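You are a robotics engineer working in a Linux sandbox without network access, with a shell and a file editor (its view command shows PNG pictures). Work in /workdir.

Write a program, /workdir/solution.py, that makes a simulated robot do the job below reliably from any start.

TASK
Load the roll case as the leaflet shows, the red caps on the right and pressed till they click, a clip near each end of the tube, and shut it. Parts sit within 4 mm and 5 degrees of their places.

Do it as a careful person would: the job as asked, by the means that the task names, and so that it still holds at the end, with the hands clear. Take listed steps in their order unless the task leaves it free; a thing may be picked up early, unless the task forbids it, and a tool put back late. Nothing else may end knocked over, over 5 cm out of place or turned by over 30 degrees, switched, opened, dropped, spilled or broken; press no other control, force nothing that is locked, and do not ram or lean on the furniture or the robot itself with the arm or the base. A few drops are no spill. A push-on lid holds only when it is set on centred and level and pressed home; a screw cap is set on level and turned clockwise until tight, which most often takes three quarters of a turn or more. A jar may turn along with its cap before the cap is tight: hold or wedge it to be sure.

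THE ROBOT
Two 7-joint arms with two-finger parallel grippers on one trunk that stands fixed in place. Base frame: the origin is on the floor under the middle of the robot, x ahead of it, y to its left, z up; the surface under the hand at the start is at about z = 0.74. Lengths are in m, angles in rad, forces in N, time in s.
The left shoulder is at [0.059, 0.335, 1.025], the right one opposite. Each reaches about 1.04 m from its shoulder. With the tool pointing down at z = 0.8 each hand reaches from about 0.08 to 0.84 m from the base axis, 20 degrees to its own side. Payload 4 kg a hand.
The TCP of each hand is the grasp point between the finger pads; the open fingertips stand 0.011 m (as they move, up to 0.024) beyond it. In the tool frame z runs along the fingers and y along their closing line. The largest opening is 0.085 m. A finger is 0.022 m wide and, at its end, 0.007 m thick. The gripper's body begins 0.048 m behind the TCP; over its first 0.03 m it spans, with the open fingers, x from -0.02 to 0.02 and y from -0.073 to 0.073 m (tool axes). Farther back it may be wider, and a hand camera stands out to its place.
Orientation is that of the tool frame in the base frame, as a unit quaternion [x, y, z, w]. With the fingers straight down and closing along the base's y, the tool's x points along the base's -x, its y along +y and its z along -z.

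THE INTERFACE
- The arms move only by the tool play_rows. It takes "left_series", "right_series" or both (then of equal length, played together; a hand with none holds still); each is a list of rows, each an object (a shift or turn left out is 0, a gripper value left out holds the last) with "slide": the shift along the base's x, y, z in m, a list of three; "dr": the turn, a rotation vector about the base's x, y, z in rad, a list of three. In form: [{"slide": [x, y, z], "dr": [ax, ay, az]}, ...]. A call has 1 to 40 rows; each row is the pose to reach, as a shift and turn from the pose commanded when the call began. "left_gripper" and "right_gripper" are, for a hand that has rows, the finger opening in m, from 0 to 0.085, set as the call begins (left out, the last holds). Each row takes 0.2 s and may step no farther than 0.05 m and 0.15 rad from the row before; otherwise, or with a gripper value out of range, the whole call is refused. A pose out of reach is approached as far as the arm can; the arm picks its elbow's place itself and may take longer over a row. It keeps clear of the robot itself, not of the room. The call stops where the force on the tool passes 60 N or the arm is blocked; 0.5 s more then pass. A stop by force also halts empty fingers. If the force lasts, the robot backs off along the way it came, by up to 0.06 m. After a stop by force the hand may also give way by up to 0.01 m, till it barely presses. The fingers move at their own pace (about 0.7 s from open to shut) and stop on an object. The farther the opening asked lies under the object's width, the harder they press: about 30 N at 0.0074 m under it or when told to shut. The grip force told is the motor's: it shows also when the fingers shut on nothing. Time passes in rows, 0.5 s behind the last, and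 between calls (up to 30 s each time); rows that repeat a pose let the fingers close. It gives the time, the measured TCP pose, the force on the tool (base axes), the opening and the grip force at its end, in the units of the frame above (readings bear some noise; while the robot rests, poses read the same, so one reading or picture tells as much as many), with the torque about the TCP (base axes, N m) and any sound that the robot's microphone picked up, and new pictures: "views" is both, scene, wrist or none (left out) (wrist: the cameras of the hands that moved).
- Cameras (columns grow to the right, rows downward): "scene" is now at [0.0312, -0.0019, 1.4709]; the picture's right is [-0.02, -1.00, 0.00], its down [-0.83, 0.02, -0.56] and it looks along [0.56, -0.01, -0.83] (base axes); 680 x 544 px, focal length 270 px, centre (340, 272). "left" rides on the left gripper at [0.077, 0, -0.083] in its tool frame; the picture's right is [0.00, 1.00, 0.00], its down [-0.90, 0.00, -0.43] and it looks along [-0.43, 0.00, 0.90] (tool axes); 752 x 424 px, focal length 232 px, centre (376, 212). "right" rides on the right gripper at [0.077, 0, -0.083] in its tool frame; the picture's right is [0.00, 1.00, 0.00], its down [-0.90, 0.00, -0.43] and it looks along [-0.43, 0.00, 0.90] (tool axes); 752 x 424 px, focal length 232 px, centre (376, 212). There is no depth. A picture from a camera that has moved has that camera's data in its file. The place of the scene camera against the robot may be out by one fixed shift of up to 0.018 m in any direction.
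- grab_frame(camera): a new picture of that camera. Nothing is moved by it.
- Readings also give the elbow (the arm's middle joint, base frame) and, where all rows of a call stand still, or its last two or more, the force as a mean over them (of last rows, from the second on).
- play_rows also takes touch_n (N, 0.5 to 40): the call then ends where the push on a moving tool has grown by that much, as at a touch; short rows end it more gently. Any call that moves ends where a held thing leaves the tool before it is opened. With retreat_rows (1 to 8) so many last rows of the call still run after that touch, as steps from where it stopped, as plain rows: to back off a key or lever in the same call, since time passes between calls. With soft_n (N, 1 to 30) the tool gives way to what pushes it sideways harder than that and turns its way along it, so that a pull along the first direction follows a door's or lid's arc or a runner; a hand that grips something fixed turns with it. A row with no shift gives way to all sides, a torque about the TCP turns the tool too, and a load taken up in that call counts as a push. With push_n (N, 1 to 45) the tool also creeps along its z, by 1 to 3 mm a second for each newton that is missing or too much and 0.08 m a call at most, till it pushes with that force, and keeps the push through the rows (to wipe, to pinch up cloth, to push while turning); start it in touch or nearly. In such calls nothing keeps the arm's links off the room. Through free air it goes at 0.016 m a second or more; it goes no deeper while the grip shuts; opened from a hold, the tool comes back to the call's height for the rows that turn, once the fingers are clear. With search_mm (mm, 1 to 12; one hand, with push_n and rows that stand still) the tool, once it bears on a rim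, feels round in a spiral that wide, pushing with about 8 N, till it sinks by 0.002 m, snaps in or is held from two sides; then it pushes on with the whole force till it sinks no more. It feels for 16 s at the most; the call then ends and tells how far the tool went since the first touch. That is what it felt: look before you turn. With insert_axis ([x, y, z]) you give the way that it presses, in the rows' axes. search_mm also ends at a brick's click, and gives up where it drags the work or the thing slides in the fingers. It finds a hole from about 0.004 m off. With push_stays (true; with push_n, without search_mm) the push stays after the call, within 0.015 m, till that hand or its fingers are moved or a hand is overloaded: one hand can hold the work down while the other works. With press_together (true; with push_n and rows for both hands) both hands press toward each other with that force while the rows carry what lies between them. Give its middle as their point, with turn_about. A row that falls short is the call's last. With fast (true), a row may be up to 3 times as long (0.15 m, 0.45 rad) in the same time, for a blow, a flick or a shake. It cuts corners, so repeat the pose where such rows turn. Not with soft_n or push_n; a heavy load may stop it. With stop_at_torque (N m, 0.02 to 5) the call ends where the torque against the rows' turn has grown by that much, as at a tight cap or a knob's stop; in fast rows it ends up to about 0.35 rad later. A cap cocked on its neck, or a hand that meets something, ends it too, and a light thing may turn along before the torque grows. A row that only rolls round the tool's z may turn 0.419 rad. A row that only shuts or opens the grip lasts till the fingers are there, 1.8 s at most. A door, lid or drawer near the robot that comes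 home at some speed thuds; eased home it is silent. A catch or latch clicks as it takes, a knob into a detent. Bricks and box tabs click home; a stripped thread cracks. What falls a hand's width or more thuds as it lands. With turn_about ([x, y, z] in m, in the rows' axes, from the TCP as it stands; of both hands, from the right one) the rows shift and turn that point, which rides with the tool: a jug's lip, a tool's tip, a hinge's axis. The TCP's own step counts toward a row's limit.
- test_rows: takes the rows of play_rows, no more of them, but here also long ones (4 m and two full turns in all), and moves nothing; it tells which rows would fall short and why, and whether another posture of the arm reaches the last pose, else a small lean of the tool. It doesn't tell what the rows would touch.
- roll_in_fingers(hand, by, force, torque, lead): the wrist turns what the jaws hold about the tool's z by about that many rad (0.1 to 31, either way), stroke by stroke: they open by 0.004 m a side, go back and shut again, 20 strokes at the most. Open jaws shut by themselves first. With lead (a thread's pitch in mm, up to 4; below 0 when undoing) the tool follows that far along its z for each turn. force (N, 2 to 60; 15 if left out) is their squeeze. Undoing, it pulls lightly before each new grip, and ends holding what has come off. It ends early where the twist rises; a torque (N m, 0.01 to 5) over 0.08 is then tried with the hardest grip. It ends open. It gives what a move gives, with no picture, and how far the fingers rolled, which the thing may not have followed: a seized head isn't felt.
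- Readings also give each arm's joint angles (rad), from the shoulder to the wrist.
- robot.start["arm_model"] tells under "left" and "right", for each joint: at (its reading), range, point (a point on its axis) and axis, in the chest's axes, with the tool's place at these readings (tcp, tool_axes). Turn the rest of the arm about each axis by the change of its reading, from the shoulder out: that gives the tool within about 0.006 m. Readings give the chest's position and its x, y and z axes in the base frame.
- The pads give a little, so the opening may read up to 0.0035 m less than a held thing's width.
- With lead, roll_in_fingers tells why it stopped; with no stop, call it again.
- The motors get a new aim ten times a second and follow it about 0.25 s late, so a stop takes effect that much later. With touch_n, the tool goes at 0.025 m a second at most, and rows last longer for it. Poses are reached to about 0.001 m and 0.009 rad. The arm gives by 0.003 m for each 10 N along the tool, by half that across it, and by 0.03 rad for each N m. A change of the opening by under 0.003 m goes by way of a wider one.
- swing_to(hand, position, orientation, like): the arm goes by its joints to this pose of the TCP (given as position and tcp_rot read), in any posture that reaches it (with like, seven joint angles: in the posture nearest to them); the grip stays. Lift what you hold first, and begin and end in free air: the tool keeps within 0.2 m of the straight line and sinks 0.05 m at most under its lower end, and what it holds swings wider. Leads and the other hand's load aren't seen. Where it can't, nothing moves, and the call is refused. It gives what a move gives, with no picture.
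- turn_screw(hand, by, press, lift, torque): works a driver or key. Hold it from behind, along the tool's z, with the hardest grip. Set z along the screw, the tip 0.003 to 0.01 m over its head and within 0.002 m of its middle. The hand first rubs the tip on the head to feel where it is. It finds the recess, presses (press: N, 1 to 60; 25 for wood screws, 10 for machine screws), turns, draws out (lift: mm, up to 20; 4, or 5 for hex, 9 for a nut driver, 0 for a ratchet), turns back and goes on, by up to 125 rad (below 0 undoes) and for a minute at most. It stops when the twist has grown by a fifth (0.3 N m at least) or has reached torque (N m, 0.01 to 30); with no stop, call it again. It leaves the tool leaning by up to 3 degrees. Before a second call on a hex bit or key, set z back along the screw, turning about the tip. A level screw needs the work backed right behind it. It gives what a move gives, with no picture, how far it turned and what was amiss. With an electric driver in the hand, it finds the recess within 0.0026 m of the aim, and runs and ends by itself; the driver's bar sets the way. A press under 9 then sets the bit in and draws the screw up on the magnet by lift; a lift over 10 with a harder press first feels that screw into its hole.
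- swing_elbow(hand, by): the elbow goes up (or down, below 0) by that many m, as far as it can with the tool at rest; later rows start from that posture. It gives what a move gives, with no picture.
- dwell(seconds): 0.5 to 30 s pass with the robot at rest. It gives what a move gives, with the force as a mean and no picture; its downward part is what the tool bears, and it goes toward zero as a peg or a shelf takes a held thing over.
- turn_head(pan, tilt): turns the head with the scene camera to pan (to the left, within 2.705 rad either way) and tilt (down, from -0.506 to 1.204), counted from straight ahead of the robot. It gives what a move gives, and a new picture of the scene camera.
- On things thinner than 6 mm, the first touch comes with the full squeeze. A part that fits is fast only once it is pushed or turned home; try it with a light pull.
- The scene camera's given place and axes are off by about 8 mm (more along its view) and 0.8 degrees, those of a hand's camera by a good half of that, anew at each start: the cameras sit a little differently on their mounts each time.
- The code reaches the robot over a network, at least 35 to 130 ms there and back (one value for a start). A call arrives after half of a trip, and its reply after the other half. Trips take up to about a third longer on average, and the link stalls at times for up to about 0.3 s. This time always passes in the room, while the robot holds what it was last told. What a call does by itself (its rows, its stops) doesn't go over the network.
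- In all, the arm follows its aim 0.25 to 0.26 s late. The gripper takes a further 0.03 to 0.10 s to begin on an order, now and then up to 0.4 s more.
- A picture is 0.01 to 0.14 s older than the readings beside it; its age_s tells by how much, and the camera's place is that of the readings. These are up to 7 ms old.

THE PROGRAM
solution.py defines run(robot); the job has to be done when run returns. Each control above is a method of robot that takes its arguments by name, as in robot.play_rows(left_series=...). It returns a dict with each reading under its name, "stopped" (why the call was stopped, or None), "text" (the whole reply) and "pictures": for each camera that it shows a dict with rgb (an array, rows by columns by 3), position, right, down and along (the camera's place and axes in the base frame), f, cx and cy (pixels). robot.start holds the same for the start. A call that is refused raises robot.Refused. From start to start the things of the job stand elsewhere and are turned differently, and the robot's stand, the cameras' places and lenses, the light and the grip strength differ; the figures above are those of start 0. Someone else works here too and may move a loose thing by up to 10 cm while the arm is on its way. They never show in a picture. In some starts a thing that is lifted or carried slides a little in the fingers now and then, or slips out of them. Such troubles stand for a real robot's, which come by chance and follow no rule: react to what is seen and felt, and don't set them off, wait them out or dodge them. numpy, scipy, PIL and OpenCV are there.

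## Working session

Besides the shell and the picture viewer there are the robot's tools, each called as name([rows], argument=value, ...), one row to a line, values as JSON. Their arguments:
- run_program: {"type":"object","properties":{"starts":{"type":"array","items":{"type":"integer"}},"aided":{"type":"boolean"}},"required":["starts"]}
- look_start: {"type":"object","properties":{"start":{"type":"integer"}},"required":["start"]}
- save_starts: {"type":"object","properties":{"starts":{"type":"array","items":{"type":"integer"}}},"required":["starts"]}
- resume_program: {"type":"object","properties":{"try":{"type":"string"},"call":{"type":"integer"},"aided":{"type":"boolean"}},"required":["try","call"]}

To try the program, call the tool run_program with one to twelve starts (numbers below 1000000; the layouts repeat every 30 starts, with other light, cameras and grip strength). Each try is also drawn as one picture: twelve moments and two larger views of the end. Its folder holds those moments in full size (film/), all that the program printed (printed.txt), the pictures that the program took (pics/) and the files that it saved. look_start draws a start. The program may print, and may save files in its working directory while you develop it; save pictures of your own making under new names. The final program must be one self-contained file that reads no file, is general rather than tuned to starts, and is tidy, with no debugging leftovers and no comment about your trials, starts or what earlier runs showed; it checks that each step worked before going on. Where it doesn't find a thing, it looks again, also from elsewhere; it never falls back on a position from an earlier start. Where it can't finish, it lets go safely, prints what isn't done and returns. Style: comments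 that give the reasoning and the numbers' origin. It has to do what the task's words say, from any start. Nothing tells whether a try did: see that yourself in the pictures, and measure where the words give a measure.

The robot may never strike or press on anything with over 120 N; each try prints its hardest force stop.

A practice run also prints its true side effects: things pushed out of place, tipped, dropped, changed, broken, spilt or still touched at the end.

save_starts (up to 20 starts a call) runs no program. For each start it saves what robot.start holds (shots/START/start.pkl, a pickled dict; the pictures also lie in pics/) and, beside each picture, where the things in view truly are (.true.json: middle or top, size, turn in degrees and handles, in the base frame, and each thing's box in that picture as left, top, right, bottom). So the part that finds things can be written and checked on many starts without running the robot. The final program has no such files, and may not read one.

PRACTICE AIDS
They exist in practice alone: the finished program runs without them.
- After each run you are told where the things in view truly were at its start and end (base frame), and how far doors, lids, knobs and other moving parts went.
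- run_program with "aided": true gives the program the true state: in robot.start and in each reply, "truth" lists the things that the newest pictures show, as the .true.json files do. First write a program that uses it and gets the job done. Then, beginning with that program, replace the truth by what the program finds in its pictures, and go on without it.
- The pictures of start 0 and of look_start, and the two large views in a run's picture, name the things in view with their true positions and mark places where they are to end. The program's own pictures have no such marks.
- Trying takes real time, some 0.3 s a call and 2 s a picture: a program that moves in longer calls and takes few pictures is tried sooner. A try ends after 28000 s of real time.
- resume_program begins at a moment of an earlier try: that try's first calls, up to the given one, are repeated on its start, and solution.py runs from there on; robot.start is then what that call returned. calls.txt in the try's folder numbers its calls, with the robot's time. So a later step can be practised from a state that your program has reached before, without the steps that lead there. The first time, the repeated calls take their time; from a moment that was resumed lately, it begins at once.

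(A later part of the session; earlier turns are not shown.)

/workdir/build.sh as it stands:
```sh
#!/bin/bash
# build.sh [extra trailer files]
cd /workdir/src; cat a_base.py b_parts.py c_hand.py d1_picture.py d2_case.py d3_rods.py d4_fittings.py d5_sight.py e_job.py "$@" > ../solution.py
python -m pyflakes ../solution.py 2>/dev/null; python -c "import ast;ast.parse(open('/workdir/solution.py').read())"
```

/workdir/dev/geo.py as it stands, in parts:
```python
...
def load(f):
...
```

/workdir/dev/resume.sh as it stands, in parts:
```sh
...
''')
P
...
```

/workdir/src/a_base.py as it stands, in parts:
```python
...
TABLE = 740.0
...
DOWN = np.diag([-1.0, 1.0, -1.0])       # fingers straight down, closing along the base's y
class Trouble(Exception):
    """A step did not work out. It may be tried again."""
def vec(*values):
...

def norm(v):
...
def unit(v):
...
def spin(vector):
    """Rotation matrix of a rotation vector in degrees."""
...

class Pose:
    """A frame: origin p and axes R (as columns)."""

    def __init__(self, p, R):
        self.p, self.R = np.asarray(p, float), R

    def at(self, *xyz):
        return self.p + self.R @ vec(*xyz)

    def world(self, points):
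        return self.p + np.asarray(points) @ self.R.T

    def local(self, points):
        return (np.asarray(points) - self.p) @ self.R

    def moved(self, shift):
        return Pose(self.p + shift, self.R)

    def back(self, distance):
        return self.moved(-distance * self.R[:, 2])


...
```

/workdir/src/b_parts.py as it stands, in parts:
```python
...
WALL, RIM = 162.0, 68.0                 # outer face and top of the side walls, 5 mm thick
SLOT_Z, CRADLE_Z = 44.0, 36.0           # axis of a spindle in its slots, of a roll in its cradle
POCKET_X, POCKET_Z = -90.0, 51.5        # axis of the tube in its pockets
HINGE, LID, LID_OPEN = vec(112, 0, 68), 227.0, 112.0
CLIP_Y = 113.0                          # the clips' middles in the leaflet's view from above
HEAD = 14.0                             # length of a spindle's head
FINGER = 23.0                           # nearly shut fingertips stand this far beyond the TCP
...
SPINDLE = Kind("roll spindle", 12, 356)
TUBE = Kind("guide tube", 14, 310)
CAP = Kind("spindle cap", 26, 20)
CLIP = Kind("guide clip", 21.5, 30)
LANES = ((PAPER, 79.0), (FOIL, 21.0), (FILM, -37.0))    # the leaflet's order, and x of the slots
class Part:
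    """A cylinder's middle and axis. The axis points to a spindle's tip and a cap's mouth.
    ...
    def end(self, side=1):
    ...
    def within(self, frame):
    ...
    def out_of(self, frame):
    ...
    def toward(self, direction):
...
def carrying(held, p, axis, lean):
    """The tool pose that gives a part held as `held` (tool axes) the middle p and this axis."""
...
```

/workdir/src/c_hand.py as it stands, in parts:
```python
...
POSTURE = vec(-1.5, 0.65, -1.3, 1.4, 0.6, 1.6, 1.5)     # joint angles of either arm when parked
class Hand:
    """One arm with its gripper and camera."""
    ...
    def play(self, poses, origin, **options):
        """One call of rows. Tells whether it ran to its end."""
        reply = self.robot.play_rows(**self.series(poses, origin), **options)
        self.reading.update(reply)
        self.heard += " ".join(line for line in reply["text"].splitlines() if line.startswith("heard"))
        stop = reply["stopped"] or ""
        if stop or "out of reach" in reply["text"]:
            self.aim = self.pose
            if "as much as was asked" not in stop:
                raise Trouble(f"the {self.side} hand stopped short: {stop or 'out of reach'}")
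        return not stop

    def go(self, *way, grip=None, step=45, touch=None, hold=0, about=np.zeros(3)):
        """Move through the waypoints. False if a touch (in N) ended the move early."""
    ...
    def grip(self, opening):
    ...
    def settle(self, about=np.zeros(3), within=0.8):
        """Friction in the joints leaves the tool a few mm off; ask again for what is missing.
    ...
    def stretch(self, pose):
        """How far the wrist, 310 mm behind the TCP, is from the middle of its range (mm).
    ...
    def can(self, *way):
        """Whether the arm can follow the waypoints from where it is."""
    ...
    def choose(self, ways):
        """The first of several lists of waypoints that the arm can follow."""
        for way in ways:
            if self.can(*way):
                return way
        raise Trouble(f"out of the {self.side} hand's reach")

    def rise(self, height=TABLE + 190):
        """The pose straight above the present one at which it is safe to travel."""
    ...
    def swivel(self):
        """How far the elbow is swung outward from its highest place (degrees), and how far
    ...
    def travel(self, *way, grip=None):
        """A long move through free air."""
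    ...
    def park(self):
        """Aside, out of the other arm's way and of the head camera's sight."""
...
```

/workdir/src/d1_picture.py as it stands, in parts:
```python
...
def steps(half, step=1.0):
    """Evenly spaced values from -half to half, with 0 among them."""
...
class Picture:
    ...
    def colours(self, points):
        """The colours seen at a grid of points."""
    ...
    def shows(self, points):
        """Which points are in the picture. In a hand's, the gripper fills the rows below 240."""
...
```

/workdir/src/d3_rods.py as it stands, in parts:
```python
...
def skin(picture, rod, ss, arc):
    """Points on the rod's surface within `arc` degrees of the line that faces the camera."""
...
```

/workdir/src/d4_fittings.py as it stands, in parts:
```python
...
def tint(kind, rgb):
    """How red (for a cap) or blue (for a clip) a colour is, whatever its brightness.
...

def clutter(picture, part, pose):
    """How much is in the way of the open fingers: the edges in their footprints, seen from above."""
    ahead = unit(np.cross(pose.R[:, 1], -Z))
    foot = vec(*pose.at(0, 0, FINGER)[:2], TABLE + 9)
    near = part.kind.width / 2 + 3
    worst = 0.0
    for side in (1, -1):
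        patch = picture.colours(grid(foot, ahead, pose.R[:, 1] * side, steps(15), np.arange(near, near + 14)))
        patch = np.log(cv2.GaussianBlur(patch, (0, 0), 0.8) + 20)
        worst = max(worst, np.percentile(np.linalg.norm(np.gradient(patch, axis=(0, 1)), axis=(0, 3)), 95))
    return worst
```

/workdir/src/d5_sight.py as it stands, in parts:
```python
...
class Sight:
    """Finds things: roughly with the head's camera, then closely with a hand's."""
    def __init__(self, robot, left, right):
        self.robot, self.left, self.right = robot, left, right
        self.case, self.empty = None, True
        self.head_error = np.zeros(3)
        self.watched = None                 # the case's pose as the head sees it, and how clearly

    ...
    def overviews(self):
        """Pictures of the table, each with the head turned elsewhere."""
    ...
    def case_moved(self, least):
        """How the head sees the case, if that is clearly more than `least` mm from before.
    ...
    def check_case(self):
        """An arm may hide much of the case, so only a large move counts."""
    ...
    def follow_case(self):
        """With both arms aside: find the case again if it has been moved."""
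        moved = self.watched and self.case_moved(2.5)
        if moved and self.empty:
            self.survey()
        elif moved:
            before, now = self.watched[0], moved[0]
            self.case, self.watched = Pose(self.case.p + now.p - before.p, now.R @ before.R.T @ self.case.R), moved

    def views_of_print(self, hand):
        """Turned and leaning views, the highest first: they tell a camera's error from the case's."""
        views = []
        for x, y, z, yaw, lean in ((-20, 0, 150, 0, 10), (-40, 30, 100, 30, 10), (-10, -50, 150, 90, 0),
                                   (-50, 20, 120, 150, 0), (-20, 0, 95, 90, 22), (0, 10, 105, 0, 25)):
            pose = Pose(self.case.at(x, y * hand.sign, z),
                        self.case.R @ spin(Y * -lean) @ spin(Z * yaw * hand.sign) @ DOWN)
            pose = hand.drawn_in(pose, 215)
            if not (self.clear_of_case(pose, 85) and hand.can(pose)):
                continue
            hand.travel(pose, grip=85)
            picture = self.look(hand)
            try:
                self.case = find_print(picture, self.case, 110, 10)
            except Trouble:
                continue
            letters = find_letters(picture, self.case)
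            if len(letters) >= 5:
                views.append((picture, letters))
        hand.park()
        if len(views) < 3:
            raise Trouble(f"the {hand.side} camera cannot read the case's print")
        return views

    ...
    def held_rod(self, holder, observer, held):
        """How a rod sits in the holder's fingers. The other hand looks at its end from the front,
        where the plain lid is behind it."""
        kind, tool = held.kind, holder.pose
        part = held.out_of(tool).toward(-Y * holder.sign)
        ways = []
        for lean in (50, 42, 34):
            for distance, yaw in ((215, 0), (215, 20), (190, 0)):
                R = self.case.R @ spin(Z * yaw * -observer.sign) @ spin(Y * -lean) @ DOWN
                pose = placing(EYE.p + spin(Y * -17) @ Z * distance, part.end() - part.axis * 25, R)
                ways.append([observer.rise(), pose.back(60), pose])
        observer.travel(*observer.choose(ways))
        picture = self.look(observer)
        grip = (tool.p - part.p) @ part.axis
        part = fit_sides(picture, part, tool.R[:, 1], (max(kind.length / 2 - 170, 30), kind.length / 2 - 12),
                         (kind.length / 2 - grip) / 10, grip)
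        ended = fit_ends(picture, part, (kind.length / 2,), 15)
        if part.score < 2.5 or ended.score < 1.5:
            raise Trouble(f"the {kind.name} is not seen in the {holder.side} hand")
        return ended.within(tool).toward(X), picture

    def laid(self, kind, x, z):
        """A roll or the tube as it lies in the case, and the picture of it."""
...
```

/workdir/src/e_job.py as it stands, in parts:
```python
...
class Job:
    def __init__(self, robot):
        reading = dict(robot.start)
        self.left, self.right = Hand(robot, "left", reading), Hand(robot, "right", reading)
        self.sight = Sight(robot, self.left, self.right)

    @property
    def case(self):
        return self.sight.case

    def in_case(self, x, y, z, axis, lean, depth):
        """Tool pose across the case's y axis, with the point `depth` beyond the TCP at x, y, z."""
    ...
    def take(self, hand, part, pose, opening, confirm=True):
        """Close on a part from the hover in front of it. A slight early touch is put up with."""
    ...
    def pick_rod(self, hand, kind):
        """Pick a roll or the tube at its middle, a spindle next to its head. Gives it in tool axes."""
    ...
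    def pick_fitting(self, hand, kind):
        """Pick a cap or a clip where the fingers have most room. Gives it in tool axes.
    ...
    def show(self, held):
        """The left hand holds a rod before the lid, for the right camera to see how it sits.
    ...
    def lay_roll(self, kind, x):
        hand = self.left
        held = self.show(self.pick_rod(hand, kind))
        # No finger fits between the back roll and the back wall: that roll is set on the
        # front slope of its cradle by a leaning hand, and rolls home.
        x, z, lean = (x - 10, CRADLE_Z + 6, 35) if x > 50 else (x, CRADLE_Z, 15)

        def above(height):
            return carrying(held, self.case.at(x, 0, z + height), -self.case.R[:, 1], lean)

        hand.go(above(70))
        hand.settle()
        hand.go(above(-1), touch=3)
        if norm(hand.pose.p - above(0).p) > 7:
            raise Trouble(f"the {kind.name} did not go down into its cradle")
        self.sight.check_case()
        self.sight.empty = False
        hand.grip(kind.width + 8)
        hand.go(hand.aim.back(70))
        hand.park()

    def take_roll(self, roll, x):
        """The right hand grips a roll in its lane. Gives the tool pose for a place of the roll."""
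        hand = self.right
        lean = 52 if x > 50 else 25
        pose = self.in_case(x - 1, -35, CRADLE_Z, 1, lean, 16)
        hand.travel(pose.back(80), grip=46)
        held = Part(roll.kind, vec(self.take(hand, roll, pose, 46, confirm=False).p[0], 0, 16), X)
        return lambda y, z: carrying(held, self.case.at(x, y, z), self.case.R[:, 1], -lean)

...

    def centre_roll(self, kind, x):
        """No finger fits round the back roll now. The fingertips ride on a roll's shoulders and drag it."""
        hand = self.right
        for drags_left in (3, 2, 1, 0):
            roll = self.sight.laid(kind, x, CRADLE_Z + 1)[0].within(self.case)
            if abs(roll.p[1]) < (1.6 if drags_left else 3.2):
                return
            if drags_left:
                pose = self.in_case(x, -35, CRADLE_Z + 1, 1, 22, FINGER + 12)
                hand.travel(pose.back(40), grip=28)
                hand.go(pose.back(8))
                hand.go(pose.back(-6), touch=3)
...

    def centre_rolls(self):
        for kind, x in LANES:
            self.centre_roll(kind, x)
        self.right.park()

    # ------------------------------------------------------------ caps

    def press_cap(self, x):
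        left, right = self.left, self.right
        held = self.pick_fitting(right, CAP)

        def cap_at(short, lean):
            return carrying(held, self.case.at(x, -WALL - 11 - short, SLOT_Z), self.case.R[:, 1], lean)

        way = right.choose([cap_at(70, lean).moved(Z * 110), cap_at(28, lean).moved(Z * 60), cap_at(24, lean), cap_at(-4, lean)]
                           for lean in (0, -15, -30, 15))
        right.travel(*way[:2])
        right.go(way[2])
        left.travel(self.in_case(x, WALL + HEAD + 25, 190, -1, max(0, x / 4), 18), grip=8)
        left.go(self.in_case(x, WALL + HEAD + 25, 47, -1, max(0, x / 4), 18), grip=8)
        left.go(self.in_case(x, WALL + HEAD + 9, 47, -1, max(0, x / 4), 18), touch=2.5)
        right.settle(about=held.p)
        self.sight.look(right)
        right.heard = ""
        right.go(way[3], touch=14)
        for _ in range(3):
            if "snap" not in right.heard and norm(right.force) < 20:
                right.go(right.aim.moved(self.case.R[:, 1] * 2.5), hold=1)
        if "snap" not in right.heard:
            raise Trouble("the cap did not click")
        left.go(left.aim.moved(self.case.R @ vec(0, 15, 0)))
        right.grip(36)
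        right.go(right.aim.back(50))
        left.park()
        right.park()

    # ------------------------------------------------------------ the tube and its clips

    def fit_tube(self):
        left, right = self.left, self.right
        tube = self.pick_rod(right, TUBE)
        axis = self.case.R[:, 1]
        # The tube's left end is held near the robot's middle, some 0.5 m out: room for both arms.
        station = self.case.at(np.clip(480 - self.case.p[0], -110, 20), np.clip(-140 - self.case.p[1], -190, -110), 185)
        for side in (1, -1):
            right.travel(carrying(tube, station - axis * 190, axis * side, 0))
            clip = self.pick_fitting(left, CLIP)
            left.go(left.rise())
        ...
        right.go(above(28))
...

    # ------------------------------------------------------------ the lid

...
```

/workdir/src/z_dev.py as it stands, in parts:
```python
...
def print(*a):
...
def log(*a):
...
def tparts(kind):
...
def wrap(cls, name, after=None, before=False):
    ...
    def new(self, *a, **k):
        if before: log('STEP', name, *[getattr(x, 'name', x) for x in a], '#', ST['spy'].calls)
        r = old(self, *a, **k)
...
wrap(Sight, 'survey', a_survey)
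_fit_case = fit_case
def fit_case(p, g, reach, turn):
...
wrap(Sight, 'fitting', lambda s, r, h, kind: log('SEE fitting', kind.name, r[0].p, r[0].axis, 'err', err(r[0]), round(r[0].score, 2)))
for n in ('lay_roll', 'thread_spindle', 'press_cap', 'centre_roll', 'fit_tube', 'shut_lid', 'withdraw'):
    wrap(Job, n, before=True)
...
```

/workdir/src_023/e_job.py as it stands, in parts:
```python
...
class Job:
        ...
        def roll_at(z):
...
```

```bash
cd /workdir; for n in 49 54; do grep -B3 -A6 "pic $n right" runs/026_start2/log.txt | cut -c1-230 | sed 's/q\[[^]]*\]//; s/, /,/g'; done; grep -h -A14 "^l.*g4[45]\.[0-9]" runs/023_start3/printed.txt | tail -22 | cut -c1-150 | sed 's/e\[[^]]*\]//; s/, /,/g'
```

```text
l #473  715.1 [526. 248. 804.] F[-0.1,0.6,0.3] g8.7 
l #474  716.7 [524. 234. 805.] F[-0.6,0.8,0.2] g8.7  stopped in row 1 (left hand): the force on the tool changed by as much as was asked; the commanded pose now lies on the row's line,as fa
r #475  717.7 [ 514. -173.  792.] F[1.4,-0.3,-0.5] g26.1  HOLD ndle cap [ 0.2  0.1 25.4] t90
  pic 49 right presscap
r #477  719.6 [ 516. -148.  793.] F[-1.5,-6.2,0.9] g26.1  HOLD ndle cap [ 0.1  0.2 25. ] t90 heard: snap
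l #478  720.5 [524. 250. 805.] F[0.1,-0.5,0.0] g8.7 
r #479  721.9 [ 516. -148.  793.] F[-0.9,-0.1,0.0] g36.9  HOLD ndle cap [ 0.1  0.2 25. ] t90
r #480  722.9 [ 513. -190.  812.] F[0.4,0.5,0.4] g36.9 
l #481  724.7 [483. 366. 977.] F[-0.3,-0.3,-0.7] g8.7 
l #482  726.6 [ 399.  599. 1070.] F[0.6,-0.5,-0.1] g8.7 
l #518  778.2 [470. 251. 947.] F[0.1,0.1,-0.1] g8.7 
l #519  779.7 [470. 251. 806.] F[-0.5,0.0,-0.3] g8.7 
l #520  780.9 [470. 236. 806.] F[-0.5,1.7,0.5] g8.7 
  pic 54 right presscap
r #522  782.8 [ 458. -145.  793.] F[-0.4,-8.5,-1.0] g26.0  HOLD ndle cap [-0.1  0.5 24.2] t90 heard: snap
l #523  783.6 [470. 249. 806.] F[0.3,0.2,0.0] g8.7 
r #524  785.5 [ 457. -145.  793.] F[-0.6,1.0,-0.6] g35.6  HOLD ndle cap [ 0.1 -0.2 24.1] t90
r #525  786.6 [ 456. -188.  812.] F[0.0,-0.1,-0.3] g35.6 
l #526  788.5 [447. 366. 976.] F[0.2,1.2,0.3] g8.7 
l #527  791.2 [ 400.  600. 1070.] F[0.6,0.6,0.5] g8.7 
l 394.5 [ 390. -423.  802.]  F[0.1,-0.2,-1.1] g25.2 el1.13 s51 q[0.8,1.3,-0.9,0.7,0.7,0.8,-1.2]
l 395.4 [ 390. -423.  802.]  F[0.8,0.6,0.2] g25.2 el1.13 s52 q[0.8,1.3,-0.9,0.7,0.7,0.8,-1.2]
l 396.4 [ 390. -423.  802.]  F[0.0,0.3,0.2] g25.2 el1.13 s51 q[0.8,1.3,-0.9,0.7,0.7,0.8,-1.2]
l 398.3 [ 389. -439.  777.]  F[0.7,0.6,0.6] g25.2 el1.10 s52 q[0.9,1.4,-0.9,0.6,0.7,0.8,-1.1]
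l 399.3 [ 389. -439.  777.]  F[0.3,-0.2,-0.1] g11.9 el1.10 s53 q[0.9,1.4,-0.9,0.6,0.7,0.8,-1.1] HOLD  spindle [147.1   0.3  1
l 400.6 [ 390. -423.  892.]  F[-0.5,0.0,-1.1] g11.9 el1.17 s53 q[0.8,1.2,-0.9,0.6,0.6,1.0,-1.1] HOLD  spindle [147.2  -0.5  1
l 402.6 [ 363. -360.  892.]  F[0.1,0.0,-1.5] g11.9 el1.19 s51 q[0.9,1.2,-0.9,0.7,0.7,1.2,-0.7] HOLD  spindle [1.469e+02 1.000
--
l 824.3 [ 400.  600. 1070.]  F[-0.3,-0.5,0.4] g45.1 el1.40 s34 q[-1.4,0.5,-1.1,1.4,0.5,1.5,1.0]
l 826.1 [ 521.  373. 1070.]  F[0.7,0.6,-0.7] g45.1 el1.41 s29 q[-0.9,0.4,-1.1,1.5,0.5,1.2,0.7]
   ELBOW left 29 45 head pan,tilt: [-0.241,0.988] [ 4.   2.8 -0.3]
l 830.0 [ 642.  146. 1069.]  F[0.2,-0.3,0.6] g45.1 el1.35 s45 q[-0.1,0.7,-1.2,1.3,1.0,1.3,0.3]
l 831.2 [ 703.   33. 1069.]  F[0.2,-0.3,-1.3] g45.1 el1.31 s46 q[0.2,0.9,-1.0,0.9,1.2,1.4,0.4]
l 835.0 [ 734.   39. 1018.]  F[-0.3,0.4,-0.2] g45.1 el1.27 s49 q[0.2,0.9,-1.0,0.9,1.3,1.3,0.4]
l 839.5 [ 547.    2. 1010.]  F[-4.3,2.6,7.3] g46.0 el1.36 s35 q[0.3,0.7,-1.0,1.6,1.3,1.3,-0.3]
l 842.9 [455. -16. 883.]  F[-3.7,-1.8,-0.5] g49.9 el1.31 s35 q[0.6,0.8,-0.8,1.9,1.6,1.4,-0.9]
l 847.5 [417. -23. 851.]  F[-0.5,-0.9,-0.4] g45.5 el1.28 s37 q[0.7,0.9,-0.8,1.9,1.6,1.4,-1.1] heard: click
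l 849.5 [413. 143. 967.]  F[0.4,0.1,-0.7] g45.5 el1.42 s24 q[-0.1,0.4,-1.2,2.2,1.2,1.0,-0.5]
   ELBOW left 24 44 head pan,tilt: [-0.241,0.988] [ 0.1 -1.4  0.7]
l 853.1 [ 406.  392. 1023.]  F[-0.4,-0.3,-0.1] g45.5 el1.25 s87 q[-1.1,1.0,-2.2,2.0,1.1,1.7,0.3]
   ELBOW left 87 46 head pan,tilt: [-0.241,0.988] [3.5 3.  1.6]
l 856.6 [ 400.  600. 1070.]  F[-0.5,0.1,0.6] g45.5 el1.32 s65 q[-1.4,0.8,-1.6,1.4,0.8,1.7,1.3]
```

```bash
cd /workdir; python - <<'E'
s=open('src/e_job.py').read()

# --- spindle: split in two restartable steps
i,j=s.index('    def take_roll'),s.index('    def centre_roll(')
s=s[:i]+'''    def roll_at(self, x, y, z):
        """The pose in which the right hand has the roll of lane x at this place."""
        return carrying(self.roll, self.case.at(x, y, z), self.case.R[:, 1], -self.roll_lean)

    def lift_roll(self, roll, x):
        """The right hand lifts a roll till the bottom of its core is level with the slots' bottoms."""
        hand = self.right
        self.roll_lean = 52 if x > 50 else 25
        pose = self.in_case(x - 1, -35, CRADLE_Z, 1, self.roll_lean, 16)
        hand.travel(pose.back(80), grip=46)
        self.roll = Part(roll.kind, vec(self.take(hand, roll, pose, 46, confirm=False).p[0], 0, 16), X)
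        hand.go(self.roll_at(x, 0, 55), step=10)
        hand.settle()

    def thread_spindle(self, kind, x):
        """Feed a spindle through the left slot into the roll, as far as the fingers can take it."""
        left = self.left
        roll, _ = self.sight.laid(kind, x, CRADLE_Z)
        self.right.park()
        held = self.show(self.pick_rod(left, SPINDLE))

        def feed(depth, lean):
            # The core leaves 8 mm of play. It is used to keep the head high and near at first,
            # clear of the roll tray and the leaflet's stand.
            slope = min(5, math.degrees(5.5 / max(depth, 1)))
            axis = self.case.R @ spin(Z * slope * (x > 50) * 0.8) @ spin(X * slope) @ -Y
            return carrying(held, self.case.at(x, WALL, 57) + axis * (depth - SPINDLE.length / 2), axis, lean)

        depths = (12, 30, 60, 90, 140, 220, held.end()[0] - 20)
        way = left.choose([feed(-10, lean).moved(Z * 60 - X * 20), feed(-10, lean)] + [feed(d, lean) for d in depths]
                          for lean in ((25, 35, 15) if x > 50 else (15, 25, 0)))
        left.travel(way[0])
        self.sight.check_case()
        left.go(way[1])
        self.lift_roll(roll, x)
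        left.settle(about=held.end(), within=1.5)
        if not left.go(*way[2:], touch=8):
            raise Trouble("the spindle did not slide through the roll")
        left.release(28)
        left.go(left.aim.back(45))

    def behind_head(self, x, gap, z):
        """The nearly shut left fingers, their edge this gap behind the head of a spindle at home."""
        return self.in_case(x, WALL + HEAD + 11 + gap, z, -1, max(0, x / 4), 18)

    def push_spindle(self, kind, x):
        """Push the spindle's tip out through the right slot, and let the roll down."""
        left, right = self.left, self.right
        if not right.trail:
            self.lift_roll(self.sight.laid(kind, x, CRADLE_Z)[0], x)
            left.travel(self.behind_head(x, 50, 190), grip=8)
        left.go(self.behind_head(x, 50, 95), self.behind_head(x, 50, 59), grip=8)
        for shift in round_about(2.5, self.case.R[:, 0], Z):
            right.go(self.roll_at(x, 0, 55).moved(shift))
            if left.go(self.behind_head(x, 16, 56), self.behind_head(x, 3, 50), touch=8):
                break
            left.go(self.behind_head(x, 40, 58))
        else:
            raise Trouble("the spindle did not pass the right wall")
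        # Pressing the cap on will push the spindle, and the roll with it, some 2 mm to the left.
        right.go(self.roll_at(x, -1.5, CRADLE_Z + 1.5), step=6)
        left.go(self.behind_head(x, -2, 47), touch=3)
        left.go(left.aim.moved(self.case.R[:, 1] * 10), left.rise())
        right.release(46)
        self.done = True
        right.go(right.aim.back(80))

'''+s[j:]

s=s.replace('''        self.sight.empty = False
        hand.grip(kind.width + 8)
        hand.go(hand.aim.back(70))
        hand.park()
''','''        hand.release(kind.width + 8)
        self.done, self.sight.empty = True, False
        hand.go(hand.aim.back(70))
''')
s=s.replace('''        left.release(28)
        left.go(left.aim.back(45))''','''        left.release(28)
        self.done = True
        left.go(left.aim.back(45))''')
s=s.replace('''            self.centre_roll(kind, x)
        self.right.park()
''','''            self.centre_roll(kind, x)
''')

i,j=s.index('    def press_cap'),s.index('    # ------------------------------------------------------------ the lid')
s=s[:i]+'''    def press_cap(self, x):
        """The left fingers back the spindle's head, or the press would slide the whole case."""
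        left, right = self.left, self.right
        held = self.pick_fitting(right, CAP)
        axis = self.case.R[:, 1]

        def cap_at(short, lean):
            return carrying(held, self.case.at(x, -WALL - 11 - short, SLOT_Z), axis, lean)

        way = right.choose([cap_at(70, lean).moved(Z * 110), cap_at(28, lean).moved(Z * 60), cap_at(24, lean), cap_at(-4, lean)]
                           for lean in (0, -15, -30, 15))
        right.travel(*way[:2])
        self.sight.check_case()
        right.go(way[2])
        left.travel(self.behind_head(x, 14, 190), grip=8)
        left.go(self.behind_head(x, 14, 47))
        left.go(self.behind_head(x, -2, 47), touch=2.5)
        right.settle(about=held.p)
        right.heard = ""
        for shift in round_about(3, Z, self.case.R[:, 0]):
            right.go(way[2].moved(shift))
            right.go(way[3].moved(shift), touch=14)
            for _ in range(3):
                if "snap" not in right.heard and norm(right.force) < 20:
                    right.go(right.aim.moved(axis * 2.5), hold=1)
            # Without the snap, only a cap that stands a light pull is on.
            if "snap" in right.heard or self.stands_pull(right, way[2].moved(shift)):
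                break
        else:
            raise Trouble("the cap did not click")
        left.go(left.aim.moved(axis * 15))
        right.release(36)
        self.done = True
        right.go(right.aim.back(50))

    def stands_pull(self, hand, goal):
        """Ease off the push, then pull with less than the 8 N at which the case slides."""
        hand.go(hand.pose.moved(unit(goal.p - hand.pose.p) * 3))
        return not hand.go(goal, touch=5)

    # ------------------------------------------------------------ the tube and its clips

    def fit_clip(self, side):
        """The right hand holds one end of the tube out to the left, and the left hand pushes a
        clip on. Each round looks first, and does what is still missing."""
        left, right = self.left, self.right
        axis = self.case.R[:, 1]
        # The tube's left end is held near the robot's middle, some 0.5 m out: room for both arms.
        station = self.case.at(np.clip(480 - self.case.p[0], -110, 20), np.clip(-140 - self.case.p[1], -190, -110), 185)
        for rounds_left in (3, 2, 1, 0):
            right.travel(carrying(self.tube, station - axis * 190, axis * side, 0))
            right.travel(carrying(self.tube, station, axis * side, 0))
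            self.tube, picture = self.sight.held_rod(right, left, self.tube)
            tube = self.tube.out_of(right.pose).toward(axis)
            places = [place for place in clips_on(picture, tube) if place > 30]
            left.park()
            if places and abs(places[0] - CLIP_Y) < (1.8 if rounds_left else 3):
                return
            if rounds_left:
                self.slide_clip(tube, places[0] if places else None)
        raise Trouble("the clip is not in its place on the tube")

    def slide_clip(self, tube, place):
        """Take the clip that is at this place on the tube, or else a new one, to its proper place."""
        left, right = self.left, self.right
        if place is None:
            station = right.aim
            right.travel(station.moved(-tube.axis * 190))
            clip, in_hand = self.pick_fitting(left, CLIP), tube.within(self.station_pose)
        return

'''+s[j:]
open('src/e_job.py','w').write(s)
E
echo
```

```text
(no output)
```

```bash
cd /workdir; python - <<'E'
s=open('src/e_job.py').read()
s=s.replace('.release(','.grip(')
s=s.replace('''        self.left, self.right = Hand(robot, "left", reading), Hand(robot, "right", reading)
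        self.sight = Sight(robot, self.left, self.right)
''','''        self.left, self.right = Hand(robot, "left", reading), Hand(robot, "right", reading)
        self.sight = Sight(robot, self.left, self.right)
        self.troubles = (Trouble, robot.Refused)
        self.done = False                   # the present step has let go of its part: no repeating it
        self.roll = self.tube = None        # as they sit in the right hand
''')
s=s.replace('''        return carrying(self.roll, self.case.at(x, y, z), self.case.R[:, 1], -self.roll_lean)
''','''        return carrying(self.roll, self.case.at(x, y, z), self.case.R[:, 1], -self.roll_lean(x))

    @staticmethod
    def roll_lean(x):
        """At the back, the far finger has to pass over the back wall."""
        return 52 if x > 50 else 25
''').replace('''        self.roll_lean = 52 if x > 50 else 25
        pose = self.in_case(x - 1, -35, CRADLE_Z, 1, self.roll_lean, 16)''','''        pose = self.in_case(x - 1, -35, CRADLE_Z, 1, self.roll_lean(x), 16)''')
s=s.replace('''        self.done, self.sight.empty = True, False
        hand.go(hand.aim.back(70))
''','''        self.done, self.sight.empty = True, False
        hand.go(hand.aim.back(70))
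        hand.park()
''')
s=s.replace('''        right.go(right.aim.back(80))

    def centre_roll(''','''        right.go(right.aim.back(80))
        right.park()
        left.park()

    def centre_roll(''')
s=s.replace('''        right.go(right.aim.back(50))

    def stands_pull''','''        right.go(right.aim.back(50))
        left.park()
        right.park()

    def stands_pull''')
i,j=s.index('    def centre_roll('),s.index('    # ------------------------------------------------------------ caps')
s=s[:i]+'''    def trim(self, kind, measure, mend):
        """Shift a part along the case till it is well within the 4 mm allowed; a look is good to 1 mm."""
        for mends_left in (3, 2, 1, 0):
            off = measure()
            if abs(off) < (2 if mends_left else 3.2):
                return
            if mends_left:
                mend(off)
        raise Trouble(f"the {kind.name} is {abs(off):.0f} mm off its place")

    def centre_rolls(self):
        """No finger fits round the back roll now, so the fingertips ride on a roll's shoulders and drag it."""
        hand = self.right

        def drag(off):
            pose = self.in_case(x, -35, CRADLE_Z + 1, 1, 22, FINGER + 12)
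            hand.travel(pose.back(40), grip=28)
            hand.go(pose.back(8))
            hand.go(pose.back(-6), touch=3)
            hand.go(hand.aim.moved(self.case.R[:, 1] * -off), step=1.5)
            hand.go(hand.aim.back(40))

        for kind, x in LANES:
            self.trim(kind, lambda: self.case.local(self.sight.laid(kind, x, CRADLE_Z + 1)[0].p)[1], drag)
        hand.park()

'''+s[j:]

i=s.index('    def fit_clip')
s=s[:i]+'''    def hold_out(self, side, aside=0):
        """The right hand holds one end of the tube out to the left: near the robot's middle and
        some 0.5 m ahead, where both arms have room. Gives the tube, its axis toward that end."""
        x, y = np.clip(480 - self.case.p[0], -110, 20), np.clip(-140 - self.case.p[1], -190, -110)
        self.right.travel(carrying(self.tube, self.case.at(x, y - aside, 185), self.case.R[:, 1] * side, 0))
        return self.tube.out_of(self.right.pose).toward(Y)

    def has_clip(self, side):
        """Look at one end of the tube, and at how the tube sits in the fingers."""
        self.hold_out(side)
        self.tube, picture = self.sight.held_rod(self.right, self.left, self.tube)
        self.left.park()
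        return any(place > 30 for place in clips_on(picture, self.tube.out_of(self.right.pose).toward(Y)))

    def fit_clip(self, side):
        left = self.left
        self.hold_out(side, 190)            # out there it turns clear of the lid
        if self.has_clip(side):
            return
        self.hold_out(side, 190)
        clip = self.pick_fitting(left, CLIP).toward(Z - X)
        left.park()
        tube = self.hold_out(side)

        def clip_at(y, lean):
            return carrying(clip, tube.p + tube.axis * y, -tube.axis, lean)

        # A clip that lay flat is held across the fingers; the hand then rolls away from the other's camera.
        way = left.choose([clip_at(240, lean).moved(Z * 40), clip_at(175, lean), clip_at(158, lean), clip_at(CLIP_Y, lean)]
                          for lean in ((0, 30, -30) if clip.axis[2] > 0.7 else (70, 55, 80, 40)))
        left.travel(*way[:2])
        left.settle(about=clip.p, within=0.6)
        for shift in round_about(1.8, Z, self.case.R[:, 0]):
            if left.go(way[1].moved(shift), way[2].moved(shift), touch=4, step=5):
                break
            left.go(left.aim.moved(tube.axis * 5))
        else:
            raise Trouble("the clip did not go on")
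        left.go(way[3].moved(shift), step=15)
        left.settle(about=clip.p)
        left.grip(34)
        left.go(left.aim.moved(tube.axis * 90))
        left.park()
        if not self.has_clip(side):
            raise Trouble("the clip is not on the tube")

    def fit_tube(self):
        hand = self.right
        self.tube = self.pick_rod(hand, TUBE)
        for side in (1, -1):
            self.attempt(self.fit_clip, side, hands=[self.left])

        def above(height):
            return carrying(self.tube, self.case.at(POCKET_X, 0, POCKET_Z + height), -self.case.R[:, 1], 0)

        hand.travel(above(60))
        self.sight.check_case()
        hand.go(above(28))
        hand.settle()
        for shift in round_about(2, self.case.R[:, 1], self.case.R[:, 0]):     # it has 2 mm of play at each end
            hand.go(above(28).moved(shift))
            hand.go(above(-1).moved(shift), touch=3)
            if hand.pose.p[2] < above(4).p[2]:
                break
        else:
            raise Trouble("the tube did not go down into its pockets")
        hand.grip(24)
        self.done = True
        hand.go(hand.aim.back(80))

    def place_clips(self):
        """The clips can still be slid along the tube where it lies."""
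        hand = self.right

        def measure():
            tube, picture = self.sight.laid(TUBE, POCKET_X, POCKET_Z)
            places = [side * place for place in clips_on(picture, tube)]
            if not places or max(places) < 30:
                raise Trouble("a clip is not seen on the tube")
            return side * (max(places) - CLIP_Y) + self.case.local(tube.p)[1]

        def slide(off):
            pose = self.in_case(POCKET_X, side * CLIP_Y + off, POCKET_Z, 1, 0, 18)
            hand.travel(pose.back(70), grip=32)
            self.take(hand, Part(CLIP, pose.at(0, 0, 18), pose.R[:, 0]), pose, 32, confirm=False)
            hand.go(hand.aim.moved(self.case.R[:, 1] * -off), step=3)
            hand.grip(32)
            hand.go(hand.aim.back(70))

        for side in (1, -1):
            self.trim(CLIP, measure, slide)
        hand.park()

    # ------------------------------------------------------------ the lid

    def swing_lid(self):
        """The lid's edge rides loosely between the fingers: the far one tips it over the top,
        the near one lets it down."""
        def edge(hand, y, angle, offset, reach=15):
            lean = 32 + 16 * (1 - angle / LID_OPEN)
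            point = HINGE + Y * y + spin(Y * angle) @ (-X * LID)
            pose = self.in_case(*point, -hand.sign, lean, 22 - reach)
            return pose.moved(self.case.R @ spin(Y * -lean) @ X * offset)

        def way(hand, y):
            arc = ((112, -12), (104, -21), (96, -21), (88, -16), (75, 0), (60, 10), (45, 16), (30, 16), (15, 16), (6, 16), (1, 16))
            return ([edge(hand, y, 112, -12, -45)] + [edge(hand, y, *spot) for spot in arc]
                    + [edge(hand, y, 0, 16, -25)])

        hand, y = min(((hand, y) for hand in (self.left, self.right) for y in range(-120, 121, 30)),
                      key=lambda c: max(c[0].stretch(pose) for pose in way(*c)) + abs(c[1]) / 5)
        poses = way(hand, y)
        hand.grip(45)
        hand.travel(poses[0])
        self.sight.check_case()
        hand.go(poses[1], touch=4)
        self.sight.lid_touched = True
        hand.go(*poses[2:-3], step=12)
        hand.go(*poses[-3:], step=5)
        hand.park()

    def shut_lid(self):
        def clicked():
            return "click" in self.left.heard + self.right.heard

        if self.sight.lid_is_open():
            self.left.heard = self.right.heard = ""
            self.swing_lid()
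        if not clicked() and not self.sight.lid_is_open():
            hand, pose = self.right, self.in_case(-95, 0, RIM + 4, 1, 10, FINGER)      # over the catch
            hand.travel(pose.moved(Z * 130), grip=8)
            hand.go(pose.moved(Z * -4), touch=20)
            hand.park()
        if not clicked():
            raise Trouble("the lid did not click shut")

    # ------------------------------------------------------------ the whole

    def withdraw(self, hand):
        """Put back what a hand holds, the way it came, and take the hand aside."""
        way, hand.trail = hand.trail[::-1], []
        try:
            if way and hand.gap > 5:
                hand.go(*way[:-3], step=48)
                hand.go(*way[-3:], touch=4)
        except self.troubles:               # the way back is barred: set it down where it is
            hand.go(hand.aim.moved(Z * (TABLE + FINGER - hand.aim.p[2])), touch=4)
        hand.grip(min(85, hand.gap + 9))
        if hand.aim.p[2] < TABLE + 150:
            hand.go(hand.aim.back(50))
        hand.park()

    def attempt(self, step, *arguments, hands=()):
        """Try a step up to three times. Each try finds its parts anew."""
        for tries_left in (2, 1, 0):
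            self.done = False
            try:
                if not self.right.trail:
                    self.sight.follow_case()
                return step(*arguments)
            except self.troubles as trouble:
                print(trouble)
                for hand in hands or (self.left, self.right):
                    self.withdraw(hand)
                if self.done:
                    return None
                if not tries_left:
                    raise

    def run(self):
        plan = [("find the case", self.sight.survey)]
        for kind, x in LANES:
            plan += [(f"lay the {kind.name} in", self.lay_roll, kind, x), ("thread its spindle", self.thread_spindle, kind, x),
                     ("push it home", self.push_spindle, kind, x)]
        plan += [(f"cap the spindle of the {kind.name}", self.press_cap, x) for kind, x in LANES]
        plan += [("centre the rolls", self.centre_rolls), ("put the clips on the tube and lay it in", self.fit_tube),
                 ("set the clips' places", self.place_clips), ("shut the lid", self.shut_lid)]
        try:
            self.left.park()
            self.right.park()
            while plan:
                self.attempt(*plan[0][1:])
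                del plan[0]
        except self.troubles:
            print("Not done: " + "; ".join(entry[0] for entry in plan))


def run(robot):
    Job(robot).run()
'''
open('src/e_job.py','w').write(s)

s=open('src/a_base.py').read()
s=s.replace('''class Pose:''','''def round_about(distance, a, b):
    """Shifts to try one after another: none, then this far to six sides in the plane of a and b."""
    return [0 * a] + [distance * (a * math.cos(t) + b * math.sin(t)) for t in np.radians((0, 180, 60, 240, 120, 300))]


class Pose:''')
open('src/a_base.py','w').write(s)

s=open('src/c_hand.py').read()
s=s.replace('''        return not stop

''','''        if self.trail and self.gap < 4:
            raise Trouble(f"the {self.side} hand has lost what it held")
        return not stop

''')
s=s.replace('''        for way in ways:
            if self.can(*way):
                return way
        raise''','''        ways = list(ways)
        for way in ways:
            if self.can(*way):
                return way
        self.park()                         # which also sets the arm's posture right
        for way in ways:
            if self.can(*way):
                return way
        raise''')
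open('src/c_hand.py','w').write(s)

s=open('src/d5_sight.py').read()
s=s.replace("self.case, self.empty = None, True","self.case, self.empty, self.lid_touched = None, True, False")
s=s.replace("moved = self.watched and self.case_moved(2.5)","moved = self.watched and not self.lid_touched and self.case_moved(2.5)")
s=s.replace('''    def views_of_print(''','''    def lid_is_open(self):
        """Half of the watched edges are the open lid's."""
        before, clearness = self.watched
        return not self.lid_touched or fit_case(next(self.overviews()), before, 8, 1.6)[1] > clearness - 0.06

    def views_of_print(''')
s=s.replace("ways.append([observer.rise(), pose.back(60), pose])","ways.append([pose.back(60), pose])")
open('src/d5_sight.py','w').write(s)

s=open('src/d4_fittings.py').read()
s=s.replace('''def clutter(''','''def clips_on(picture, tube):
    """How far from the tube's middle the blue stretches on it are."""
    ss = steps(170, 0.5)
    points = skin(picture, Part(CLIP, tube.p, tube.axis), ss, 30)
    blue = tint(CLIP, picture.colours(points).mean(1))
    blue = (blue - np.median(blue)) * picture.shows(points).all(1)
    labels, count = ndimage.label(blue > max(blue.max() / 2, 0.12))
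    stretches = [ss[labels == k + 1] for k in range(count)]
    return [float(stretch.mean()) for stretch in stretches if np.ptp(stretch) > CLIP.length * 0.6]


def clutter(''')
open('src/d4_fittings.py','w').write(s)

s=open('src/z_dev.py').read()
s=s.replace("('lay_roll', 'thread_spindle', 'press_cap', 'centre_roll', 'fit_tube', 'shut_lid', 'withdraw')","('lay_roll', 'thread_spindle', 'push_spindle', 'press_cap', 'centre_rolls', 'fit_tube', 'fit_clip', 'place_clips', 'shut_lid', 'withdraw')")
s=s.replace("*[getattr(x, 'name', x) for x in a]","*[getattr(x, 'name', getattr(x, 'side', x)) for x in a]")
s=s.replace("_fit_case = fit_case","""_clips_on = clips_on
def clips_on(p, t):
    r = _clips_on(p, t); log('SEE clips', np.round(r, 1), 'true', [round(float((c.p - t.p) @ t.axis), 1) for c in tparts(CLIP) if norm(np.cross(c.p - t.p, t.axis)) < 8]); return r
_fit_case = fit_case""")
open('src/z_dev.py','w').write(s)
E
dev/resume.sh 026/2 59 'job.attempt(job.centre_rolls); job.attempt(job.fit_tube); job.attempt(job.place_clips); job.attempt(job.shut_lid)'
```

```text
(no output)
```

resume_program(try="026_start2", call=574, aided=true)

```text
start 2: the program ran to its end; ended at 1907 s after 786 calls; force stops 0; side effects: none; picture: runs/028_start2/film.png
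truly, at the start (base frame, m): roll case middle [0.443, 0.05, 0.774], turned -92.0 degrees; clear film roll middle [0.417, 0.353, 0.762], turned -91.0 degrees; aluminium foil roll middle [0.416, 0.283, 0.762], turned -91.0 degrees; parchment roll middle [0.418, 0.423, 0.763], turned -91.0 degrees; roll spindle middle [0.443, -0.208, 0.764], turned -86.0 degrees; roll spindle middle [0.446, -0.256, 0.764], turned -86.0 degrees; roll spindle middle [0.449, -0.304, 0.764], turned -86.0 degrees; guide tube middle [0.452, -0.352, 0.764], turned -86.0 degrees; guide clip middle [0.255, 0.126, 0.759], turned -90.0 degrees; guide clip middle [0.255, 0.08, 0.759], turned -90.0 degrees; spindle cap middle [0.274, 0.033, 0.754], turned 47.0 degrees; spindle cap middle [0.238, -0.057, 0.754], turned -148.0 degrees; spindle cap middle [0.217, -0.144, 0.75], turned -145.0 degrees; roll case lid middle [0.602, 0.045, 0.917], turned to 112.0 degrees (shut 0.0, open 112.0); spindle tray middle [0.448, -0.28, 0.752], turned -86.0 degrees; roll tray middle [0.417, 0.353, 0.745], turned -91.0 degrees
truly, at the end (base frame, m): roll case middle [0.443, 0.05, 0.774], turned -92.0 degrees; clear film roll middle [0.406, 0.051, 0.776], turned -2.0 degrees; aluminium foil roll middle [0.464, 0.049, 0.776], turned -2.0 degrees; parchment roll middle [0.522, 0.047, 0.777], turned -2.0 degrees; roll spindle middle [0.522, 0.048, 0.784], turned 178.0 degrees; roll spindle middle [0.464, 0.05, 0.784], turned 178.0 degrees; roll spindle middle [0.407, 0.052, 0.784], turned 178.0 degrees; guide tube middle [0.452, -0.351, 0.764], turned -87.0 degrees; guide clip middle [0.255, 0.126, 0.759], turned -90.0 degrees; guide clip middle [0.256, 0.079, 0.759], turned -104.0 degrees; spindle cap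 middle [0.4, -0.121, 0.784], turned -2.0 degrees; spindle cap middle [0.458, -0.123, 0.784], turned 178.0 degrees; spindle cap middle [0.516, -0.125, 0.784], turned 178.0 degrees; red tea towel middle [0.308, -0.702, 0.758]; blue dish cloth middle [0.54, -0.697, 0.759]; roll tray middle [0.417, 0.353, 0.745], turned -91.0 degrees
truly, parts that move: roll case lid turns from 0 (shut) to 112 (open) degrees: 112 at the start, 112 to 112 on the way, 112 at the end
out of the left hand's reach
out of the left hand's reach
out of the left hand's reach
out of the left hand's reach
out of the left hand's reach
out of the left hand's reach
out of the left hand's reach
out of the left hand's reach
out of the left hand's reach
out of the left hand's reach
out of the left hand's reach
out of the left hand's reach
 "solution.py", line 1247, in fit_tube
    self.attempt(self.fit_clip, side, hands=[self.left])
    ~~~~~~~~~~~~^^^^^^^^^^^^^^^^^^^^^^^^^^^^^^^^^^^^^^^^
  File "solution.py", line 1356, in attempt
    return step(*arguments)
  File "solution.py", line 1446, in new
    r = old(self, *a, **k)
  File "solution.py", line 1225, in fit_clip
    way = left.choose([clip_at(240, lean).moved(Z * 40), clip_at(175, lean), clip_at(158, lean), clip_at(CLIP_Y, lean)]
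                      for lean in ((0, 30, -30) if clip.axis[2] > 0.7 else (70, 55, 80, 40)))
  File "solution.py", line 275, in choose
    raise Trouble(f"out of the {self.side} hand's reach")
<run_path>.Trouble: out of the left hand's reach
```

```bash
cd /workdir; grep -m3 -B2 "test left" runs/028_start2/log.txt | cut -c1-260; grep -m3 "SEE clips\|SEE held" runs/028_start2/log.txt; grep -n "def clip_at" -B12 -A8 src_023/e_job.py | cut -c1-170
```

```text
REFUSED swing_to it found no way there; nothing moved
r #99  980.7 [ 456. -139.  940.] F[-0.5, 0.2, -0.9] g13.8 q[-0.3, 0.7, -1.2, 1.7, 0.7, 1.2, 0.4] HOLD ide tube [-0.1 -0.1 15.1] t90
   test left row 15 (row 15: joint 1, 6 at its end (1 is at the shoulder); short by 0.028 m and 0.122 rad; another posture of the arm reaches the last po
   test left row 1, 2, 3, 4, 5, 6, 7, 8, 9, 10, 11, 12, 13, 14, 15 (row 1: joint 1, 7 at its end (1 is at the shoulder); short by 0.007 m and 0.035 rad; 
   test left row 18, 19 (row 18: joint 1, 6 at its end (1 is at the shoulder); short by 0.01 m and 0.052 rad; another posture of the arm reaches the last
SEE held guide tube [-0.4 -0.  14.7] [-0.5  0.  14.8] tilt 0.1 err [-0.8 -0.2  0.2]
SEE clips [] true []
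SEE held guide tube [-0.5  0.  14.8] [ 0.7  0.  15.5] tilt 0.1 err [0.2 0.2 0.1]
194-        left.park()
195-        tube = self.pick_rod(right, TUBE)
196-        axis = self.case.R[:, 1]
197-        station = self.case.at(-110, -130, 185)
198-        for side in (1, -1):
199-            left.park()
200-            right.travel(carrying(tube, station - axis * 170, axis * side, 0))
201-            clip = self.pick_fitting(left, CLIP, 0)
202-            right.travel(carrying(tube, station, axis * side, 0))
203-            tube = self.sight.held_rod(right, left, tube)
204-            part = tube.out_of(right.pose).toward(axis)
205-
206:            def clip_at(y, lean):
207-                return carrying(clip, part.p + part.axis * y, -part.axis, lean)
208-
209-            way = left.choose([clip_at(240, lean).moved(Z * 40), clip_at(175, lean), clip_at(158, lean), clip_at(CLIP_Y, lean)]
210-                              for lean in (0, 30, -30))
211-            left.travel(*way[:2])
212-            left.settle(about=clip.p, within=0.6)
213-            self.sight.held_fitting(left, clip)
214-            if not left.go(way[2], touch=4, step=5):
```

```bash
cd /workdir; awk '/pic 13 left/,/STEP withdraw/' runs/028_start2/log.txt | head -60 | cut -c1-130 | sed 's/ F\[[^]]*\]//; s/, /,/g' | grep -v "^r #" | head -34; python - <<'E'
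import pickle,numpy as np
st=pickle.load(open('/workdir/shots/0/start.pkl','rb'))
for h in ('left','right'): print(np.round(st['arm_model'][h]['range'],2).tolist())
E
```

```text
  pic 13 left fittingnear
l #68  951.9 [158.  67. 931.] g85.2 q[-1.1,-0.2,-2.1,2.2,-0.2,0.9,-0.4]
l #70  953.9 [220. 120. 931.] g85.2 q[-1.4,-0.1,-2.1,2.2,-0.2,0.9,0.7]
l #71  955.7 [282. 173. 931.] g85.2 q[-1.7,-0.1,-2.2,2.2,-0.2,0.9,1.8]
l #72  956.9 [280. 174. 851.] g85.2 q[-2.0,-0.4,-2.3,2.3,-0.4,0.6,2.1]
  pic 14 left fittingnear
l #74  958.0 [281. 173. 931.] g85.2 q[-1.7,-0.1,-2.1,2.2,-0.2,0.9,1.8]
l #76  960.0 [270. 193. 885.] g85.2 q[-2.0,-0.2,-2.3,2.3,-0.2,0.7,2.6]
l #77  960.8 [271. 192. 840.] g85.2 q[-2.1,-0.3,-2.4,2.4,-0.4,0.5,2.8]
  pic 15 left fittingnear
l #79  962.0 [270. 194. 931.] g85.2 q[-1.8,-0.1,-2.2,2.2,-0.1,0.9,2.4]
l #81  964.0 [280. 124. 890.] g85.2 q[-1.8,-0.3,-2.3,2.2,-0.3,0.8,1.8]
l #82  964.8 [281. 126. 850.] g85.2 q[-1.9,-0.4,-2.4,2.2,-0.4,0.7,1.9]
  pic 16 left fittingnear
SEE fitting guide clip [254.9  79.7 759. ] [-0. -0. -1.] err [-0.1 -0.3 -0. ] 1.09
l #85  966.5 [256.  79. 869.] g85.2 q[-1.7,-0.4,-2.4,2.2,-0.4,0.7,1.7]
l #86  967.5 [256.  80. 809.] g33.0 q[-1.8,-0.5,-2.5,2.2,-0.6,0.6,1.9]
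l #87  968.5 [255.  79. 809.] g33.0 q[-1.8,-0.5,-2.5,2.2,-0.6,0.6,1.9]
l #88  969.5 [254.  80. 809.] g33.0 q[-1.8,-0.5,-2.5,2.2,-0.6,0.6,1.9]
  pic 17 left confirm
l #90  971.5 [256.  80. 779.] g33.0 q[-1.9,-0.6,-2.6,2.3,-0.7,0.5,2.0]
l #91  972.8 [256.  80. 779.] g20.9 q[-1.9,-0.6,-2.6,2.3,-0.7,0.5,2.0]
l #92  973.8 [256.  80. 870.] g20.9 q[-1.7,-0.4,-2.4,2.2,-0.4,0.7,1.7] HOLD ide clip [-0.4  0.4 20.1] t0
l #93  975.6 [299. 241. 974.] g20.9 q[-1.7,0.0,-2.0,2.1,0.0,1.0,1.8] HOLD ide clip [-0.4  0.3 19.9] t0
l #94  977.7 [ 366.  482. 1038.] g20.9 q[-2.7,-0.3,-1.9,1.8,-0.3,1.3,2.9] HOLD ide clip [ 0.1 -0.4 20. ] t0
l #95  978.8 [ 388.  557. 1059.] g20.9 q[-3.1,-0.4,-2.1,1.5,-0.3,1.4,3.1] HOLD ide clip [-0.4  0.3 19.8] 
REFUSED swing_to it found no way there; nothing moved
REFUSED swing_to it found no way there; nothing moved
REFUSED swing_to it found no way there; nothing moved
   test left row 15 (row 15: joint 1,6 at its end (1 is at the shoulder); short by 0.028 m and 0.122 rad; another posture of the 
   test left row 1,2,3,4,5,6,7,8,9,10,11,12,13,14,15 (row 1: joint 1,7 at its end (1 is at the shoulder); short by 
   test left row 18,19 (row 18: joint 1,6 at its end (1 is at the shoulder); short by 0.01 m and 0.052 rad; another posture of t
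l #103  982.1 [ 389.  558. 1060.] g20.9 q[-3.1,-0.4,-2.1,1.5,-0.3,1.4,3.1] HOLD ide clip [ 0.2  0.1 19.9]
REFUSED swing_to it found no way there; nothing moved
[[-3.05, 3.05], [-2.2, 2.2], [-3.05, 3.05], [0.03, 2.53], [-3.05, 3.05], [-2.04, 2.04], [-3.05, 3.05]]
[[-3.05, 3.05], [-2.2, 2.2], [-3.05, 3.05], [0.03, 2.53], [-3.05, 3.05], [-2.04, 2.04], [-3.05, 3.05]]
```

```bash
cd /workdir; cat > src/z_exp.py <<'E'
def exp(job):
    h = job.left; r = h.robot
    job.left.park(); job.right.park()
    def st(t): print(t, h.pose.p.round(), np.round(h.reading['left_joint angles'], 2).tolist(), round(h.swivel()[0]))
    def swing(p, yaw, like=POSTURE):
        pose = Pose(p, spin(Z * yaw) @ DOWN)
        try:
            h.reading.update(r.swing_to(hand='left', position=(p / 1000).tolist(), like=like.tolist(), orientation=Rotation.from_matrix(pose.R).as_quat().tolist())); h.aim = pose; st('swung'); return True
        except r.Refused as e: print('refused', yaw, e)
    near = Pose(vec(255, 80, 870), spin(Z * 60) @ DOWN); place = vec(400, 600, 1070)
    def spoil():
        h.go(Pose(vec(158, 67, 931), spin(Z * 60) @ DOWN)); h.go(near); st('spoilt')
    spoil()
    for by in (-0.03, 0.1, -0.08):
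        h.reading.update(r.swing_elbow(hand='left', by=by)); st(f'elbow {by}')
    h.go(h.rise(1000)); swing(place, 135); h.park(); st('parked')
    spoil()
    try: h.go(h.rise(), Pose(place, near.R))
    except Trouble as t: st(str(t)[:40])
    swing(place, 135) or swing(place, 60) or swing(h.pose.p, 60)
    if h.reading['left_joint angles'][1] < 0:
        h.go(h.aim.moved(vec(-20, -90, 0))); st('backed'); swing(place, 135) or swing(place, 60) or swing(h.pose.p, 60)
Job.run = exp
E
./build.sh z_dev.py z_exp.py
```

```text
(no output)
```

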